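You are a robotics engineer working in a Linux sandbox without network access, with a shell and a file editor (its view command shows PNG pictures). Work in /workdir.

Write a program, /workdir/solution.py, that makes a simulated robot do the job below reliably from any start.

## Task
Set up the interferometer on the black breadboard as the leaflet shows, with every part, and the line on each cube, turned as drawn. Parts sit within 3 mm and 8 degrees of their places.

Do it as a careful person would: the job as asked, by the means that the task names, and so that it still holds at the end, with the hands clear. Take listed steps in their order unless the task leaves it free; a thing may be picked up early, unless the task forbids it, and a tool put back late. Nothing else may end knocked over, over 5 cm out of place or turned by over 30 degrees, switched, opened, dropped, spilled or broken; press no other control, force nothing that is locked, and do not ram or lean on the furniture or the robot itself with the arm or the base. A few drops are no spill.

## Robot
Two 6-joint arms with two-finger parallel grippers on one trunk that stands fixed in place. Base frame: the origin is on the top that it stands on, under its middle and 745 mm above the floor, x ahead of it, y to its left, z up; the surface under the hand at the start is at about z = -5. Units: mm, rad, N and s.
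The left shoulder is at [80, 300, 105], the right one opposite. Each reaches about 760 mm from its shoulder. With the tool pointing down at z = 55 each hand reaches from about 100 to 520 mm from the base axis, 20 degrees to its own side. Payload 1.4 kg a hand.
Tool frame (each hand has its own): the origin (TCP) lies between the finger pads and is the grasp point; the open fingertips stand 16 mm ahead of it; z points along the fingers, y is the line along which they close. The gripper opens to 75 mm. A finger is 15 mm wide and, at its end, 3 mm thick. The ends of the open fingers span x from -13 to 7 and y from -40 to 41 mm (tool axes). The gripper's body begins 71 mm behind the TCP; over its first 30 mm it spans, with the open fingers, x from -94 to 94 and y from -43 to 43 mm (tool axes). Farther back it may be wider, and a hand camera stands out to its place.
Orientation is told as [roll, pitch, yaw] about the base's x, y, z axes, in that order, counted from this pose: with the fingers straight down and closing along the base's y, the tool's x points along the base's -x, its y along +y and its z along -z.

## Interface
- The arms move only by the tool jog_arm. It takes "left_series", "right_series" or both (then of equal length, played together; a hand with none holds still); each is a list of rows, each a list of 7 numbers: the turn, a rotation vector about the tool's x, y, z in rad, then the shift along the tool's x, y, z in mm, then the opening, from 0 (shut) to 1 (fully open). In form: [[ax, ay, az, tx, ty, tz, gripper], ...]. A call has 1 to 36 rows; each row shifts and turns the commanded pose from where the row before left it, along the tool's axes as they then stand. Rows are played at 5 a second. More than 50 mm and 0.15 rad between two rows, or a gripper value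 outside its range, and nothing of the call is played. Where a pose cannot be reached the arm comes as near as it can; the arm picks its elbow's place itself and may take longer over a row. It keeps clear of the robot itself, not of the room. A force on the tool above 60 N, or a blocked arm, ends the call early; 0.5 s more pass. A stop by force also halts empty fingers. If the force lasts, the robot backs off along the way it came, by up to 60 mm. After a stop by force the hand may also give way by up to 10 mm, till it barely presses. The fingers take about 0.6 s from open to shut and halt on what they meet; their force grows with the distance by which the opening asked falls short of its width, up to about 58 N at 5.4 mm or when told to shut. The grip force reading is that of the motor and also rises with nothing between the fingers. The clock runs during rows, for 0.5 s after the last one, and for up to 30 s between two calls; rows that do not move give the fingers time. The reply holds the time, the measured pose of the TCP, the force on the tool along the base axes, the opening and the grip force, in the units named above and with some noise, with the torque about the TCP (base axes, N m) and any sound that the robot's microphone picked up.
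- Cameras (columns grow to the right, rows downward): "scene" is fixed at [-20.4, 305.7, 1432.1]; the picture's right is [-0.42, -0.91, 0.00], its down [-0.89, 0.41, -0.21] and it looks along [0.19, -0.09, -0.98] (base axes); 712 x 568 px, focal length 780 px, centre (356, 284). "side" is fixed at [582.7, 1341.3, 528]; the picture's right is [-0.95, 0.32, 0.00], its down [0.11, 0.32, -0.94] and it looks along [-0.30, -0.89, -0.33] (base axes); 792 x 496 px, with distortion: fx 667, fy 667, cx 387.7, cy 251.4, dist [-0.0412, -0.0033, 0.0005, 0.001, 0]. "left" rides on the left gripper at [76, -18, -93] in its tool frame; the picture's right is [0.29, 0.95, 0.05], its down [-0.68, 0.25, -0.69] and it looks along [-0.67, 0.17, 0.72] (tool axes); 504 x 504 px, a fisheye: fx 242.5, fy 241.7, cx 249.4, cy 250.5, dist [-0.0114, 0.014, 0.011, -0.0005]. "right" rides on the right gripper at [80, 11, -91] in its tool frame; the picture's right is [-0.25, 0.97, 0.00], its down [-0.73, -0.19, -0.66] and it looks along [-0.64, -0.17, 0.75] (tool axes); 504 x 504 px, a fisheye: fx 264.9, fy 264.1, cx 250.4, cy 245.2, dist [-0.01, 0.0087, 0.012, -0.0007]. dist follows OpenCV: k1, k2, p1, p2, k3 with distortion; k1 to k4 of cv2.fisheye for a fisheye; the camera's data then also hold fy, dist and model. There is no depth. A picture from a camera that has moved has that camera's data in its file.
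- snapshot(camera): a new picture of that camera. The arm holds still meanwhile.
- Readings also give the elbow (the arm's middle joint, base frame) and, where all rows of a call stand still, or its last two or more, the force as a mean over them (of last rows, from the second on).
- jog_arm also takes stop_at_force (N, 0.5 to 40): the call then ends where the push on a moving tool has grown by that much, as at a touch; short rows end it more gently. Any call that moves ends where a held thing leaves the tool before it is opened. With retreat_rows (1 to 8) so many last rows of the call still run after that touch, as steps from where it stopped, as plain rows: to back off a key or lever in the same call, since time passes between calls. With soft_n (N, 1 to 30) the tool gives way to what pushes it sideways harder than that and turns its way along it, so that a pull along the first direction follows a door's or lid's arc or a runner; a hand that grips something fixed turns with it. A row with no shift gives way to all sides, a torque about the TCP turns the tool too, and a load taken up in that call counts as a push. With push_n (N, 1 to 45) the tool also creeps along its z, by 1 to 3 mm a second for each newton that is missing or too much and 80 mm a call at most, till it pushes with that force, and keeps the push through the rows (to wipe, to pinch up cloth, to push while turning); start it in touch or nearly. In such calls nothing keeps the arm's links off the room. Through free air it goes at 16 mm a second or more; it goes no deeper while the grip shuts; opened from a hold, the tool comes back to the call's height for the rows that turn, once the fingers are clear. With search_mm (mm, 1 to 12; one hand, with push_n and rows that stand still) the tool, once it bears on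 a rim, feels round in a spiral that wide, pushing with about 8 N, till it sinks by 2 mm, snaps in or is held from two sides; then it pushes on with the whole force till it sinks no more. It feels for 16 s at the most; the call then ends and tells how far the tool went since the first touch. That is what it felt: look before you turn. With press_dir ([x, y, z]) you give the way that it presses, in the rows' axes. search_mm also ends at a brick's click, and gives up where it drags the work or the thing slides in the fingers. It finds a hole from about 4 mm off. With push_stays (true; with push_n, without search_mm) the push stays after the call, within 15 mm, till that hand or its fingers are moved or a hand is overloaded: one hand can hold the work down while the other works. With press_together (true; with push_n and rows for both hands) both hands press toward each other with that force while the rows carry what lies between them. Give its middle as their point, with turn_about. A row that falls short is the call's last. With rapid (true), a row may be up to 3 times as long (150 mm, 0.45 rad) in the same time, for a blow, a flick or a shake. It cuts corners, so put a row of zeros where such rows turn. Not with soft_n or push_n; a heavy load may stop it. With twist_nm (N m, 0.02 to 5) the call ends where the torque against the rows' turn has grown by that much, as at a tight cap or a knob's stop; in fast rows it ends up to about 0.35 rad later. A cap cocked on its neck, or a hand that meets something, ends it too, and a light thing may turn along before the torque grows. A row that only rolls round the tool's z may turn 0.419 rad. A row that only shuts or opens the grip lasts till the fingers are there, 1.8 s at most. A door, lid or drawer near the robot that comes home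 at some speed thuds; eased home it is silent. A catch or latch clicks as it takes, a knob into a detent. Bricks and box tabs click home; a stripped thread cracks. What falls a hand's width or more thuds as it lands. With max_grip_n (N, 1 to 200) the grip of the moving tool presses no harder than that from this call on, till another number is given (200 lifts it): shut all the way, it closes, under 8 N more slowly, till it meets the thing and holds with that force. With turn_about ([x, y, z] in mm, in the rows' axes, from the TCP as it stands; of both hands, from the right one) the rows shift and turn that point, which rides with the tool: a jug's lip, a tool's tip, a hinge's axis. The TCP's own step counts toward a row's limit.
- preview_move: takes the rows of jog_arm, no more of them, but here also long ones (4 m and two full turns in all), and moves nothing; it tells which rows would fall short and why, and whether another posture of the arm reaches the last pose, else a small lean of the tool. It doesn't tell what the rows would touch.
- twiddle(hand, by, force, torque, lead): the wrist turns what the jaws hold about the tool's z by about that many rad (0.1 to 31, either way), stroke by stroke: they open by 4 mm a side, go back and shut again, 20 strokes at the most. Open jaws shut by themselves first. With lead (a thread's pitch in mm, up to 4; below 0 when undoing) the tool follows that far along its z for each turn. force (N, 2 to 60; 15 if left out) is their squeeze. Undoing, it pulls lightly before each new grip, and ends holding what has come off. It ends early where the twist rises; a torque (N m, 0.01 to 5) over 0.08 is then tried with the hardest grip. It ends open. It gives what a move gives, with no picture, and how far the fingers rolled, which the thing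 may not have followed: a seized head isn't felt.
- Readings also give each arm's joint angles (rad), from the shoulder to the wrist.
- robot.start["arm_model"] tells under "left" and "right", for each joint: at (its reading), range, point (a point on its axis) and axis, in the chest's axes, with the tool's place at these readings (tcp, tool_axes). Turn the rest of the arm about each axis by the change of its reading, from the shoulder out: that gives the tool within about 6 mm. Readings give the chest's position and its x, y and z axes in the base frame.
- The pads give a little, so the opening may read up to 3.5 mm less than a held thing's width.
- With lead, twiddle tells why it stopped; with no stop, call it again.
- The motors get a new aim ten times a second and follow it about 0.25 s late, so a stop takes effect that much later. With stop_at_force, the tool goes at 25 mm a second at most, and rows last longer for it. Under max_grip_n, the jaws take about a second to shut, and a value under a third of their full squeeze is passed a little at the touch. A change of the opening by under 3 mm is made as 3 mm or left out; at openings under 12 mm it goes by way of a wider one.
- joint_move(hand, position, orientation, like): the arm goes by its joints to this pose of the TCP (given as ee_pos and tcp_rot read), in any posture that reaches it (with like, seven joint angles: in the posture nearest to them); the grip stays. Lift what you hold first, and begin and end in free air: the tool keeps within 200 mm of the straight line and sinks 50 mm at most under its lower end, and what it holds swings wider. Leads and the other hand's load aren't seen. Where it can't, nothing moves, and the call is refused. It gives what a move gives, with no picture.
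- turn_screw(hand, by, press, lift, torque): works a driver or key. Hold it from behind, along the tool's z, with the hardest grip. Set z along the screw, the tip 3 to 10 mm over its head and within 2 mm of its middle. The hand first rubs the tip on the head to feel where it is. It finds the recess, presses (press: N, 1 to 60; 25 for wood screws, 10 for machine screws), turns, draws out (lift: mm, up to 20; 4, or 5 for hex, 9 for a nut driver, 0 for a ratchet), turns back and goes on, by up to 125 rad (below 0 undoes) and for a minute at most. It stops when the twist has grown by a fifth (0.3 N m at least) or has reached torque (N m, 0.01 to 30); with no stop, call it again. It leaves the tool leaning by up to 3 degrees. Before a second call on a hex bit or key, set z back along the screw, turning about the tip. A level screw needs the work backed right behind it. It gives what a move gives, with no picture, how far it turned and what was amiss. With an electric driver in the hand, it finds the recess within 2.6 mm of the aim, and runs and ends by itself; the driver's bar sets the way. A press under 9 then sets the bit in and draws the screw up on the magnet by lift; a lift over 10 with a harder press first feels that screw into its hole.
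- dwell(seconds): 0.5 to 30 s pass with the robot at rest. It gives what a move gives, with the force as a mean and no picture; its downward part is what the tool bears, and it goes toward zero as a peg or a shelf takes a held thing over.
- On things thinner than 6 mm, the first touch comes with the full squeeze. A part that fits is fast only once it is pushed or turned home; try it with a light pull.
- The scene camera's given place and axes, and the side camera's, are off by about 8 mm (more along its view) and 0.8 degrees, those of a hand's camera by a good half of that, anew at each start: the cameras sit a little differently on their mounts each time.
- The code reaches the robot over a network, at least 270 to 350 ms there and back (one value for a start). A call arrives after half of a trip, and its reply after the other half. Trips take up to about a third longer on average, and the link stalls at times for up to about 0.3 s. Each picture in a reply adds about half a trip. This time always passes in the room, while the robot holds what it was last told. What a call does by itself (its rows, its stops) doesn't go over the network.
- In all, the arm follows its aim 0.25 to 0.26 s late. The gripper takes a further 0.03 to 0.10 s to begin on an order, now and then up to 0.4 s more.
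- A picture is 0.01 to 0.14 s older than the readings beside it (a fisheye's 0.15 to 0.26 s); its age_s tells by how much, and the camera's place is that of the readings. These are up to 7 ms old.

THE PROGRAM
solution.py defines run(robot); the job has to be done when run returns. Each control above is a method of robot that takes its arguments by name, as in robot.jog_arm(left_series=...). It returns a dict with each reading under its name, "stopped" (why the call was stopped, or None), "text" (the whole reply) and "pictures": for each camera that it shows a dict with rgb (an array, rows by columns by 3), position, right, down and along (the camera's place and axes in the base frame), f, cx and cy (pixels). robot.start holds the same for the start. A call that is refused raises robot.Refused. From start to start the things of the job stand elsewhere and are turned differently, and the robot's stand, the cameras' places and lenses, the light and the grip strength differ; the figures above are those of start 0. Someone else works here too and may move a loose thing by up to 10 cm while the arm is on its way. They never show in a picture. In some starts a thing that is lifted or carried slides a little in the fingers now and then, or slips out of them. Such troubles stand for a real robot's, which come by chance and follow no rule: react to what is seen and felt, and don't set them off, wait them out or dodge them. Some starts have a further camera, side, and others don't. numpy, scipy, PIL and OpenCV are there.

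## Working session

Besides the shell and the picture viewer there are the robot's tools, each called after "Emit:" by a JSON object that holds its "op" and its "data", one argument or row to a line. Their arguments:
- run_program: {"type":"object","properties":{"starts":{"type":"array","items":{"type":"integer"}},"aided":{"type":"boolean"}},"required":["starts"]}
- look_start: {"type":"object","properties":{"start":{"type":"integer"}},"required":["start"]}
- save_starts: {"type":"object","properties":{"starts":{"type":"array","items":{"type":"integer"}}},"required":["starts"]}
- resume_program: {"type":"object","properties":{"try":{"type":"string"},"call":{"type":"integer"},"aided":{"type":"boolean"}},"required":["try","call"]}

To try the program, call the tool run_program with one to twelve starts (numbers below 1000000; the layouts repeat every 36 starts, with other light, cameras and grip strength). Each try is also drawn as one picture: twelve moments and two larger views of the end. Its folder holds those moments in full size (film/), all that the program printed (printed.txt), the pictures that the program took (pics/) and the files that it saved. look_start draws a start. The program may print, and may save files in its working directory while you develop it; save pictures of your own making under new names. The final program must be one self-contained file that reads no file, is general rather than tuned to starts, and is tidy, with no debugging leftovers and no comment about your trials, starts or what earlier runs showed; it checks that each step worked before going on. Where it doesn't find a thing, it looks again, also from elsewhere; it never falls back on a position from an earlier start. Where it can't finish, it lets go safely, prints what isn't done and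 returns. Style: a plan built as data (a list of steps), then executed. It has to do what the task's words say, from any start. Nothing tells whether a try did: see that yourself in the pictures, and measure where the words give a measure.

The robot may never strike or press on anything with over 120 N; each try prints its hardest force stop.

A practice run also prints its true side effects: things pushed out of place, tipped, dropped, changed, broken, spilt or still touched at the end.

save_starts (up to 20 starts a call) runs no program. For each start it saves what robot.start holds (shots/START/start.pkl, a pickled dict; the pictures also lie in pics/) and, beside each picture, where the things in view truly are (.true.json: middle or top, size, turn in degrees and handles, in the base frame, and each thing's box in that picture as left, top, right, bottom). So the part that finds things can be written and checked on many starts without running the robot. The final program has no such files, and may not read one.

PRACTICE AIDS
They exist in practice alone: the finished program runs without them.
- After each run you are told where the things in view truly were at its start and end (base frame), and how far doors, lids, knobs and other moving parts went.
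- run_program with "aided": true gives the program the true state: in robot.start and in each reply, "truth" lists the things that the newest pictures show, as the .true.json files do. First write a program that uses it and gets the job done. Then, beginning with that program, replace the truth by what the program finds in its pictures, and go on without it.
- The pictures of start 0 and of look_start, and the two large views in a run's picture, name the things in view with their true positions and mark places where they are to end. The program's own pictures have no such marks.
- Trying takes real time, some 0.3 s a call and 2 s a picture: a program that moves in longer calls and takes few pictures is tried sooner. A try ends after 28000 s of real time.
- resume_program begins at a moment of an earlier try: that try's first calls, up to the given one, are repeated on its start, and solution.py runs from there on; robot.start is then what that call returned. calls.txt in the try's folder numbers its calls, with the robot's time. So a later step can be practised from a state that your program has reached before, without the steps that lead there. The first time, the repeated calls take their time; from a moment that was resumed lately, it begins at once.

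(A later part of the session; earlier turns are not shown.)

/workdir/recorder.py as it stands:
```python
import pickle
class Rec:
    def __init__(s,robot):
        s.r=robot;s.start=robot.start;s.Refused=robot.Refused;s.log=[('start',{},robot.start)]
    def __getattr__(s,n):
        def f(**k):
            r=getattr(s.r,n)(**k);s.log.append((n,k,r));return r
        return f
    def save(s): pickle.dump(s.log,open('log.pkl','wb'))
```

Emit:
{"op": "run_program", "data": {
  "starts": [0,3,7,21],
  "aided": true
}}

```text
start 0: the program ran to its end; ended at 3947 s after 2061 calls; force stops 0; side effects: none; picture: runs/016_start0/film.png
truly, at the start (base frame, mm): diode laser middle [268.0, 536.0, 36.0], turned 94.0 degrees; expander lens middle [470.0, 130.0, 37.0], turned -161.0 degrees; cube platform middle [497.0, -151.0, 26.0], turned 132.0 degrees; cube platform middle [284.0, -136.0, 26.0], turned -161.0 degrees; steering mirror middle [167.0, 180.0, 37.0], turned 60.0 degrees; steering mirror middle [306.0, -189.0, 37.0], turned -80.0 degrees; phase plate holder middle [492.0, 46.0, 25.0], turned -45.0 degrees; fringe screen middle [388.0, 422.0, 44.0], turned 23.0 degrees; beam trap middle [453.0, 194.0, 36.0], turned 28.0 degrees; beam splitter cube middle [487.0, -21.0, 7.0], turned 43.0 degrees; beam splitter cube middle [78.0, -156.0, 7.0], turned -151.0 degrees; phase plate middle [474.0, 304.0, 22.0], turned -128.0 degrees; objective cell middle [400.0, -350.0, 4.0], turned -133.0 degrees; phase plate stand middle [474.0, 304.0, 3.0], turned 52.0 degrees; target cell middle [313.0, -263.0, 4.0], turned -77.0 degrees; post stand middle [388.0, 422.0, 9.0], turned -83.0 degrees
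truly, at the end (base frame, mm): diode laser middle [262.0, 321.0, 52.0], turned -97.0 degrees; expander lens middle [257.0, 263.0, 53.0], turned 173.0 degrees; cube platform middle [613.0, -177.0, 8.0], turned 128.0 degrees; cube platform middle [252.0, 203.0, 42.0], turned 176.0 degrees; steering mirror middle [338.0, 198.0, 53.0], turned -49.0 degrees; steering mirror middle [241.0, 82.0, 53.0], turned 131.0 degrees; phase plate holder middle [331.0, 137.0, 41.0], turned -8.0 degrees; fringe screen middle [322.0, 17.0, 56.0], turned -5.0 degrees; beam trap middle [385.0, 73.0, 52.0], turned -95.0 degrees; beam splitter cube middle [113.0, -60.0, 7.0], turned 148.0 degrees; beam splitter cube middle [78.0, -156.0, 7.0], turned -151.0 degrees; phase plate middle [329.0, 106.0, 26.0], turned 173.0 degrees; lamp puck middle [187.0, -268.0, 11.0], turned -132.0 degrees; post stand middle [334.0, -64.0, 9.0], turned -76.0 degrees; target cell middle [313.0, -263.0, 4.0], turned -77.0 degrees; cage rod middle [197.0, -411.0, 61.0], turned -113.0 degrees
2061 !! Not done: the platform at (100, 12.5), the plate at (37.5, 12.5), the cube at (100, 12.5), the cube at (-25, -75). 2061 cpu 420.43 MB 1112.18

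start 3: the program ran to its end; ended at 2069 s after 1132 calls; force stops 1, the hardest at 60 N; side effects: none; picture: runs/016_start3/film.png
truly, at the start (base frame, mm): diode laser middle [419.0, -4.0, 41.0], turned 111.0 degrees; expander lens middle [181.0, -510.0, 42.0], turned 35.0 degrees; cube platform middle [269.0, -483.0, 29.0], turned -146.0 degrees; cube platform middle [165.0, -52.0, 29.0], turned -162.0 degrees; steering mirror middle [480.0, -403.0, 42.0], turned -129.0 degrees; steering mirror middle [412.0, -147.0, 42.0], turned 120.0 degrees; phase plate holder middle [70.0, -68.0, 28.0], turned -158.0 degrees; fringe screen middle [308.0, 92.0, 50.0], turned -3.0 degrees; beam trap middle [383.0, 218.0, 40.0], turned 22.0 degrees; beam splitter cube middle [472.0, -323.0, 9.0], turned 15.0 degrees; beam splitter cube middle [342.0, -506.0, 9.0], turned -142.0 degrees; phase plate middle [452.0, -207.0, 25.0], turned -140.0 degrees; phase plate stand middle [452.0, -207.0, 4.0], turned 40.0 degrees; post stand middle [319.0, -414.0, 22.0], turned -87.0 degrees; post stand middle [309.0, 92.0, 11.0], turned -78.0 degrees; leaflet middle [635.0, -155.0, 132.0], turned -87.0 degrees
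truly, at the end (base frame, mm): diode laser middle [207.0, -12.0, 58.0], turned -87.0 degrees; expander lens middle [156.0, -582.0, 3.0], turned -20.0 degrees; cube platform middle [165.0, -506.0, 9.0], turned 36.0 degrees; cube platform middle [213.0, -142.0, 47.0], turned 94.0 degrees; steering mirror middle [308.0, -136.0, 60.0], turned -43.0 degrees; steering mirror middle [218.0, -277.0, 60.0], turned 138.0 degrees; phase plate holder middle [309.0, -204.0, 46.0], turned 173.0 degrees; fringe screen middle [316.0, -336.0, 63.0], turned 4.0 degrees; beam trap middle [377.0, -267.0, 58.0], turned -87.0 degrees; beam splitter cube middle [472.0, -323.0, 9.0], turned 15.0 degrees; beam splitter cube middle [342.0, -506.0, 9.0], turned -142.0 degrees; phase plate middle [-21.0, 133.0, -1.0], turned -175.0 degrees; post stand middle [308.0, 92.0, 11.0], turned -78.0 degrees
1132 !! Not done: the platform at (100, 12.5), the lens at (-87.5, -75), the plate at (37.5, 12.5), the cube at (100, 12.5), the cube at (-25, -75). 1132 cpu 280.34 MB 1120.95

start 7: the program ran to its end; ended at 2755 s after 1559 calls; force stops 0; side effects: none; picture: runs/016_start7/film.png
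truly, at the start (base frame, mm): diode laser middle [105.0, 60.0, 38.0], turned -110.0 degrees; expander lens middle [377.0, 42.0, 39.0], turned -158.0 degrees; cube platform middle [559.0, 419.0, 27.0], turned 102.0 degrees; cube platform middle [286.0, -121.0, 27.0], turned 159.0 degrees; steering mirror middle [428.0, 441.0, 39.0], turned -23.0 degrees; steering mirror middle [32.0, 442.0, 39.0], turned -28.0 degrees; phase plate holder middle [147.0, -139.0, 26.0], turned -11.0 degrees; fringe screen middle [325.0, 508.0, 46.0], turned -68.0 degrees; beam trap middle [523.0, 503.0, 38.0], turned 0.0 degrees; beam splitter cube middle [142.0, 21.0, 9.0], turned -136.0 degrees; beam splitter cube middle [136.0, 119.0, 9.0], turned 147.0 degrees; phase plate middle [386.0, -103.0, 24.0], turned 79.0 degrees; cage rod middle [268.0, -332.0, 62.0], turned -127.0 degrees; cage rod middle [303.0, -358.0, 62.0], turned -127.0 degrees; cage rod middle [338.0, -384.0, 62.0], turned -127.0 degrees; target cell middle [332.0, -259.0, 6.0], turned -111.0 degrees
truly, at the end (base frame, mm): diode laser middle [224.0, 385.0, 54.0], turned -91.0 degrees; expander lens middle [223.0, 325.0, 56.0], turned 177.0 degrees; cube platform middle [559.0, 419.0, 27.0], turned 102.0 degrees; cube platform middle [222.0, 265.0, 44.0], turned 89.0 degrees; steering mirror middle [218.0, 142.0, 56.0], turned 134.0 degrees; steering mirror middle [308.0, 265.0, 56.0], turned -45.0 degrees; phase plate holder middle [305.0, 203.0, 42.0], turned -2.0 degrees; fringe screen middle [303.0, 82.0, 58.0], turned -179.0 degrees; beam trap middle [364.0, 141.0, 54.0], turned -91.0 degrees; beam splitter cube middle [142.0, 21.0, 9.0], turned -136.0 degrees; beam splitter cube middle [140.0, -160.0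, 9.0], turned 119.0 degrees; phase plate middle [134.0, -77.0, 0.0], turned 72.0 degrees; cage plate middle [174.0, -640.0, 3.0], turned -85.0 degrees; post stand middle [301.0, -11.0, 10.0], turned -91.0 degrees; cage plate middle [277.0, -646.0, 3.0], turned -95.0 degrees; cage base middle [290.0, -494.0, 8.0], turned -40.0 degrees
1559 !! Not done: the platform at (100, 12.5), the plate at (37.5, 12.5), the cube at (100, 12.5), the cube at (-25, -75). 1559 cpu 231.31 MB 991.31

start 21: the program ran to its end; ended at 7976 s after 3890 calls; force stops 2, the hardest at 93 N; side effects: none; picture: runs/016_start21/film.png
truly, at the start (base frame, mm): diode laser middle [248.0, 342.0, 39.0], turned 98.0 degrees; expander lens middle [149.0, 202.0, 40.0], turned -62.0 degrees; cube platform middle [304.0, -170.0, 28.0], turned 112.0 degrees; cube platform middle [72.0, 101.0, 28.0], turned 155.0 degrees; steering mirror middle [334.0, -285.0, 40.0], turned 179.0 degrees; steering mirror middle [273.0, -257.0, 40.0], turned -160.0 degrees; phase plate holder middle [229.0, 536.0, 27.0], turned 145.0 degrees; fringe screen middle [264.0, 428.0, 47.0], turned 100.0 degrees; beam trap middle [382.0, 93.0, 39.0], turned -117.0 degrees; beam splitter cube middle [86.0, -15.0, 11.0], turned -178.0 degrees; beam splitter cube middle [354.0, -177.0, 11.0], turned -172.0 degrees; phase plate middle [391.0, 253.0, 25.0], turned 177.0 degrees; objective cell middle [417.0, -304.0, 8.0], turned -96.0 degrees; phase plate stand middle [391.0, 253.0, 6.0], turned -3.0 degrees; target cell middle [342.0, -368.0, 8.0], turned -78.0 degrees; cage rod middle [333.0, -440.0, 63.0], turned -95.0 degrees
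truly, at the end (base frame, mm): diode laser middle [192.0, 290.0, 55.0], turned -86.0 degrees; cube platform middle [289.0, 60.0, 44.0], turned -88.0 degrees; cube platform middle [199.0, 173.0, 44.0], turned 94.0 degrees; steering mirror middle [204.0, 53.0, 56.0], turned 137.0 degrees; steering mirror middle [283.0, 180.0, 56.0], turned -43.0 degrees; phase plate holder middle [285.0, 120.0, 43.0], turned -176.0 degrees; fringe screen middle [293.0, 1.0, 59.0], turned 5.0 degrees; beam trap middle [347.0, 64.0, 54.0], turned -87.0 degrees; beam splitter cube middle [330.0, 25.0, 23.0], turned 45.0 degrees; beam splitter cube middle [242.0, 72.0, 23.0], turned -85.0 degrees; phase plate middle [122.0, -106.0, 20.0], turned 91.0 degrees; cage rod middle [333.0, -440.0, 63.0], turned -95.0 degrees; cage rod middle [290.0, -437.0, 63.0], turned -95.0 degrees; target cell middle [342.0, -368.0, 8.0], turned -78.0 degrees; objective cell middle [417.0, -304.0, 8.0], turned -96.0 degrees; cage rod middle [247.0, -434.0, 63.0], turned -95.0 degrees
3890 !! Not done: the plate at (37.5, 12.5), the cube at (100, 12.5), the cube at (-25, -75). 3890 cpu 1526.68 MB 1826.48
```

```bash
cd /workdir; ls runs | tail -20; wc -l src/*.py; cat build.sh; cat devtail.py
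```

```text
009_start6
009_start7
009_start8
010_start0
010_start14
010_start3
010_start32
010_start6
010_start8
011_start0
012_start0
012_start32
013_start0
013_start32
014_start0
015_start0
016_start0
016_start21
016_start3
016_start7
   95 src/a_geometry.py
  119 src/b_shapes.py
   47 src/b_shapes_kit.py
   98 src/c_kinematics.py
   36 src/c_kinematics_hand.py
  142 src/d_camera.py
  186 src/e_board.py
  108 src/f_match.py
   85 src/g_room.py
  125 src/g_search.py
  215 src/h_arm.py
  274 src/i_bench.py
   78 src/j_route.py
  150 src/k_carry.py
  111 src/l_plan.py
 1869 total
#!/bin/bash
# lib.py = all modules; solution.py = lib + optional dev tail
cd /workdir; cat src/*.py > lib.py
if [ -n "$1" ]; then cat lib.py recorder.py "$@" > solution.py; else cp lib.py solution.py; fi


import time,traceback,sys,resource
np.set_printoptions(precision=2,suppress=True,linewidth=190)
def show(T): x=nudge_of(T);return np.r_[x[:3]/DEG,x[3:]]
ROB=[None];DUMP=[];LOG=[];_print=print
def log(*a):
    def f(x):
        if isinstance(x,str): return x
        x=np.asarray(x,float)
        if x.shape==(4,4): x=show(x)
        return '['+' '.join(f'{v:.1f}' for v in x)+']' if x.size>1 else f'{x.item():.2f}'
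    LOG.append(' '.join([str(len(ROB[0].log)-1),*map(f,a)]));open('log.txt','a').write(LOG[-1]+'\n')
def print(*a): log('!!',*a)
def pics_of(views):
    return [(v.index,v.T) for v in views]
_init=View.__init__
def _vi(s,*a): _init(s,*a);s.index=len(ROB[0].log)-1;s.covered=a[2] if len(a)>2 else ()
View.__init__=_vi
def dumping(name):
    old=globals()[name]
    def f(kind,size,views,*a):
        r=old(kind,size,views,*a);DUMP.append(dict(f=name,i=len(ROB[0].log)-1,kind=kind.name,size=size,views=[(v.index,v.T,v.covered) for v in views],args=a,fit=r,board=JOB[0].bench.board,tools={x.hand:x.tool for x in JOB[0].bench.arms}));return r
    globals()[name]=f
for _n in ('fit_held','fit_near','fit_tumbled'): dumping(_n)
JOB=[None];_ji=Job.__init__
def _j(s,r): JOB[0]=s;_ji(s,r)
Job.__init__=_j
_run=run
def run(robot):
    ROB[0]=robot=Rec(robot)
    try: _run(robot)
    except Exception: print(traceback.format_exc())
    b=JOB[0].bench
    pickle.dump(dict(dump=DUMP,board=b.board,size=b.size,scene=b.scene_pose,errors={a.hand:a.model.errors for a in b.arms},parts=[(p.kind.name,p.pose) for p in b.parts]),open('dump.pkl','wb'))
    log('cpu',time.process_time(),'MB',resource.getrusage(0).ru_maxrss/1e3)
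    robot.save();_print(LOG[-2][:200],LOG[-1])
```

```bash
cd /workdir; cat src/k_carry.py src/l_plan.py
```

```text
# ---------------------------------------------------------------- carrying a part

GRIP_FORCE = 45
# Where a part is aimed in each try to get it in: away from the camera, and sideways.
AIMS = [(0, 0), (0, 0), (-1.3, 0), (1.3, 0), (0, 1), (0, -1), (-2.6, 0), (2.6, 0), (0, 0), (-4, 0), (4, 0)]


class Carry:
    """One part is taken by one hand and put into a berth."""

    def __init__(self, bench, route, grip):
        self.bench, self.route, self.part, self.size = bench, route, route.part, bench.size
        self.arm, self.tool, self.width = grip.arm, grip.tool, grip.width
        self.kind, self.name = self.part.kind, self.part.kind.name

    @property
    def held(self):
        """The part's pose while it is in the hand."""
        return self.arm.tool @ inv(self.tool)

    def locate(self, view, reach):
        """Measure the part where it is believed to be."""
        T = fit_near(self.kind, self.size, [view], self.part.pose, reach)
        log("look", outline_match(self.kind.shape, self.size, T, [view]), inv(self.part.pose) @ T)
        if outline_match(self.kind.shape, self.size, T, [view]) < THERE:
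            raise Lost(f"the {self.name} isn't where it was expected")
        self.part.pose = T

    def approach(self):
        """Bring the open hand over the part; tells whether it had a way there."""
        arm, room = self.arm, self.bench.room()
        self.bench.park(room, but=arm)
        goal = arm.model.angles(self.part.pose @ self.tool)
        arm.asked_opening = min(self.width + 2 * FINGER_GAP, FULL_OPENING)
        try:
            arm.travel(room, arm.raised(goal, 55), onward=[goal])
        except NoWay:
            return False
        return True

    def take(self):
        arm, part = self.arm, self.part
        self.locate(arm.look(), 6)
        goal = part.pose @ self.tool
        above = shift(z=LIFT) @ goal
        arm.follow([*arm.straight(arm.tool, above, 8), *arm.straight(above, goal, 4)])
        if norm((inv(goal) @ arm.tool)[:3, 3] / (2, 0.8, 2)) > 1:
            arm.trim(0.7)
            arm.come_down(np.zeros(3), goal[:3, 3], 0.8)
        arm.set_opening(0, max_grip_n=GRIP_FORCE)
        log("closed", arm.opening - self.width, inv(goal) @ arm.tool)
        if not max(self.width - 4.5, 1) < arm.opening < self.width + 2.5:
            raise Lost(f"the fingers didn't close on the {self.name}")
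        self.tool = inv(part.pose) @ arm.tool @ shift(y=(inv(arm.tool) @ goal)[1, 3])
        arm.glide(shift(z=LIFT) @ arm.tool)
        self.check_hold([arm.look(holding=True)])

    def check_grip(self):
        if self.arm.opening < max(self.width - 5, 1):
            raise Lost(f"the {self.name} has slipped out of the fingers")

    def check_hold(self, views):
        """Measure how the part sits in the fingers."""
        arm = self.arm
        self.check_grip()
        views = [view.at(arm.model.mount) for view in views]
        T = fit_held(self.kind, self.size, views, inv(self.tool))
        log("held", [10 * outline_match(self.kind.shape, self.size, x, views) for x in (inv(self.tool), T)], T @ self.tool, (arm.tool @ T - self.held)[:3, 3])
        self.tool = inv(T)
        arm.load = apply(T, self.size * np.vstack(self.kind.shape.outlines)[::3])

    def hover(self, berth, aim):
        """Bring the part over the berth and measure it there; returns the target as the arm reckons it."""
        arm, over = self.arm, shift(z=berth.depth + HOVER) @ berth.pose
        if norm((self.held - over)[:3, 3]) > 15:
            arm.travel(self.route.room, arm.model.angles(over @ self.tool), [arm.model.angles(berth.pose @ self.tool)])
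        views = [arm.look(holding=True)]
        self.check_hold(views)
        away = unit((over - views[0].T)[:3, 3] * (1, 1, 0))
        axes = np.array([away, np.cross(EZ, away)])
        for offset in ((0, 16), (12, 0), (-8, 0)):
            arm.glide(pose(at=offset @ axes) @ over @ self.tool)
            views.append(arm.look(holding=True))
        self.check_hold(views)
        return pose(at=aim @ axes) @ inv(self.bench.drift(views[-1])) @ berth.pose

    def insert(self, target, rim):
        """Lower the part's foot past the rim to the target; tells whether it went all the way."""
        arm, foot, place = self.arm, inv(self.tool)[:3, 3], target[:3, 3].copy()
        arm.glide(shift(z=rim + 11) @ target @ self.tool)
        arm.come_down(foot, place + (rim + 2.5) * EZ, 0.45 if rim else 3)
        log("over", (self.held - target)[:3, 3] - rim * EZ, turn_of(self.held @ inv(target)) / DEG)
        for height in (rim - 7, -3) if rim > 15 else (-3,):
            arm.glide(arm.bringing(foot, place + height * EZ), 2)
            offset = self.held[:3, 3] - place
            log("lower", height, offset)
            if offset[2] > max(height + 3.6, 2.8) or norm(offset[:2]) > 3.5:
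                return not rim
            place[:2] += offset[:2]
        return True

    def put(self, berth):
        """Try to get the part into a berth; tells whether it is in."""
        for aim in AIMS:
            target = self.hover(berth, aim)
            if self.insert(target, berth.depth):
                return True
            log("MISS")
            self.arm.relax()
            self.arm.glide(shift(z=berth.depth + HOVER - (self.held - target)[2, 3]) @ self.arm.tool)
        return False

    def deliver(self):
        """Put the part into the best berth that takes it."""
        refused = []
        for _ in range(6):
            berths = [berth for berth in self.route.best_berths(self.arm, self.tool, self.width)
                      if all(norm((berth.pose - other.pose)[:3, 3]) > 1 for other in refused)]
            for berth in berths[:1]:
                log("berth", berth.price, berth.depth)
                try:
                    if self.put(berth):
                        self.part.pose = berth.pose
                        return
                except Trouble as trouble:
                    self.check_grip()
                    print(f"While carrying the {self.name}: {trouble}.")
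                refused.append(berth)
            self.route.allow_detours()
        raise Lost(f"there is no place to put the {self.name}")

    def let_go(self):
        arm = self.arm
        arm.relax()
        arm.set_opening(self.width + 2 * FINGER_GAP)
        arm.load = np.zeros((0, 3))
        if arm.tool[2, 3] < self.bench.table + PART_HEIGHT + 20:
            arm.follow(eased(np.array([arm.raised(arm.angles, height) for height in (0, 17, 34, 50)]), 0.2))

    def complete(self):
        """With the hand over the part: take it, deliver it and see that it stays."""
        try:
            self.take()
            self.deliver()
        finally:
            self.let_go()
        view = self.arm.look()
        self.locate(view.at(self.bench.drift(view) @ view.T), 3)


# ---------------------------------------------------------------- the job

# A part's place on the board and its turn, in degrees, in the leaflet's plan; and the part that carries it.
Step = namedtuple("Step", "name x y turn base", defaults=[None])
PLAN = [
    Step("platform", -25, -75, 0),
    Step("platform", 100, 12.5, 0),
    Step("plate holder", 37.5, 12.5, 0),
    Step("trap", 100, 75, -90),
    Step("mirror", -25, 12.5, -45),
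    Step("screen", 162.5, 12.5, 0),
    Step("mirror", 100, -75, 135),
    Step("lens", -87.5, -75, 0),
    Step("laser", -150, -75, 0),
    Step("plate", 37.5, 12.5, 0, "plate holder"),
    Step("cube", 100, 12.5, 0, "platform"),
    Step("cube", -25, -75, 0, "platform"),
]
# The heights of floor and rim of what takes a part.
SOCKETS = {None: (HOLDER_FLOOR, HOLDER_TOP), "platform": (57.3, 63), "plate holder": (50, 60.9)}
# How far from its seat, in mm and rad, a part may be measured; and how often a step is tried.
SEATED_WITHIN, TURNED_WITHIN, TRIES = 2.5, 5 * DEG, 7


class Job:
    """Works through the plan, judging each step by where the parts are measured to be."""

    def __init__(self, robot):
        self.bench = Bench(robot)
        self.tries, self.setbacks = Counter(), Counter()

    def seat(self, step):
        """The berth that a step fills; None while the part that is to carry it is missing."""
        bench = self.bench
        T = bench.board @ upright(bench.size * np.array([step.x, step.y, 0]), step.turn * DEG)
        if step.base:
            base = self.seated(Step(step.base, step.x, step.y, 0))
            if not base:
                return None
            T = T @ spin(EZ, wrap(yaw_of(base.pose) - yaw_of(T), base.kind.period))
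        floor, rim = bench.size * np.array(SOCKETS[step.base])
        return Berth(T @ shift(z=floor), rim - floor, 0)

    def seated(self, step):
        """The part that sits as this step asks, if any."""
        for part in self.bench.parts:
            if part.kind.name == step.name and self.seat(step):
                gap = inv(self.seat(step).pose) @ part.pose
                centre = self.bench.size * np.array(part.kind.mark.centre)
                turn = max(lean_of(gap), abs(wrap(yaw_of(gap), part.kind.period)))
                if norm(apply(gap, centre) - centre) < SEATED_WITHIN and turn < TURNED_WITHIN:
                    return part
        return None

    def loose(self, step):
        """The parts that could serve for a step."""
        used = [self.seated(other) for other in PLAN if other.name == step.name]
        return [part for part in self.bench.parts if part.kind.name == step.name and part not in used]

    def urgency(self, part):
        """From 0 to 1: how much a part near the holders is in danger of being walled in."""
        return ramp(norm(self.bench.on_board(part.pose)[:2, 3] - HOLDERS, axis=1).min(), 85, 0)

    def next_step(self):
        """The first open step, unless another is urgent; all posts come before what they carry."""
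        steps = [step for step in PLAN if self.tries[step] < TRIES and self.seat(step) and not self.seated(step)]
        return min(steps, default=None, key=lambda step: (
            bool(step.base), self.setbacks[step], -max(map(self.urgency, self.loose(step)), default=0)))

    def begin_carry(self, step):
        """Bring a hand over a part for this step, by the cheapest route that it can start on."""
        routes = [Route(self.bench, part, self.seat(step)) for part in self.loose(step)]
        choices = [(grip.price - 20 * self.urgency(route.part), route, grip) for route in routes for grip in route.best_grips()]
        for _, route, grip in sorted(choices, key=lambda choice: choice[0])[:12]:
            carry = Carry(self.bench, route, grip)
            log("==", step.name, grip.arm.hand, grip.price, grip.width, np.arctan2(grip.tool[2, 0], -grip.tool[2, 2]) / DEG, grip.tool[2, 3], route.part.pose[:3, 3])
            if carry.approach():
                return carry
        raise NoWay(f"no hand can get at a {step.name}")

    def attempt(self, step):
        """Carry a part to this step's seat, or to a berth on the way there."""
        self.tries[step] += 1
        carry = None
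        try:
            carry = self.begin_carry(step)
            carry.complete()
        except Trouble as trouble:
            print(f"Setback: {trouble}.")
            self.setbacks[step] += not carry
            if carry or self.bench.missing() or not isinstance(trouble, NoWay):
                self.bench.look_again(carry and carry.part)

    def work(self):
        self.bench.fold_arms()
        self.bench.calibrate()
        self.bench.find_parts()
        while self.next_step():
            while step := self.next_step():
                self.attempt(step)
            self.bench.look_again()


def run(robot):
    job = Job(robot)
    try:
        job.work()
    except (Trouble, robot.Refused) as trouble:
        print(f"Giving up: {trouble}.")
    undone = [f"the {step.name} at ({step.x}, {step.y})" for step in PLAN if not job.seated(step)]
    print("Not done: " + ", ".join(undone) + "." if undone else "All parts are seated as drawn.")
```

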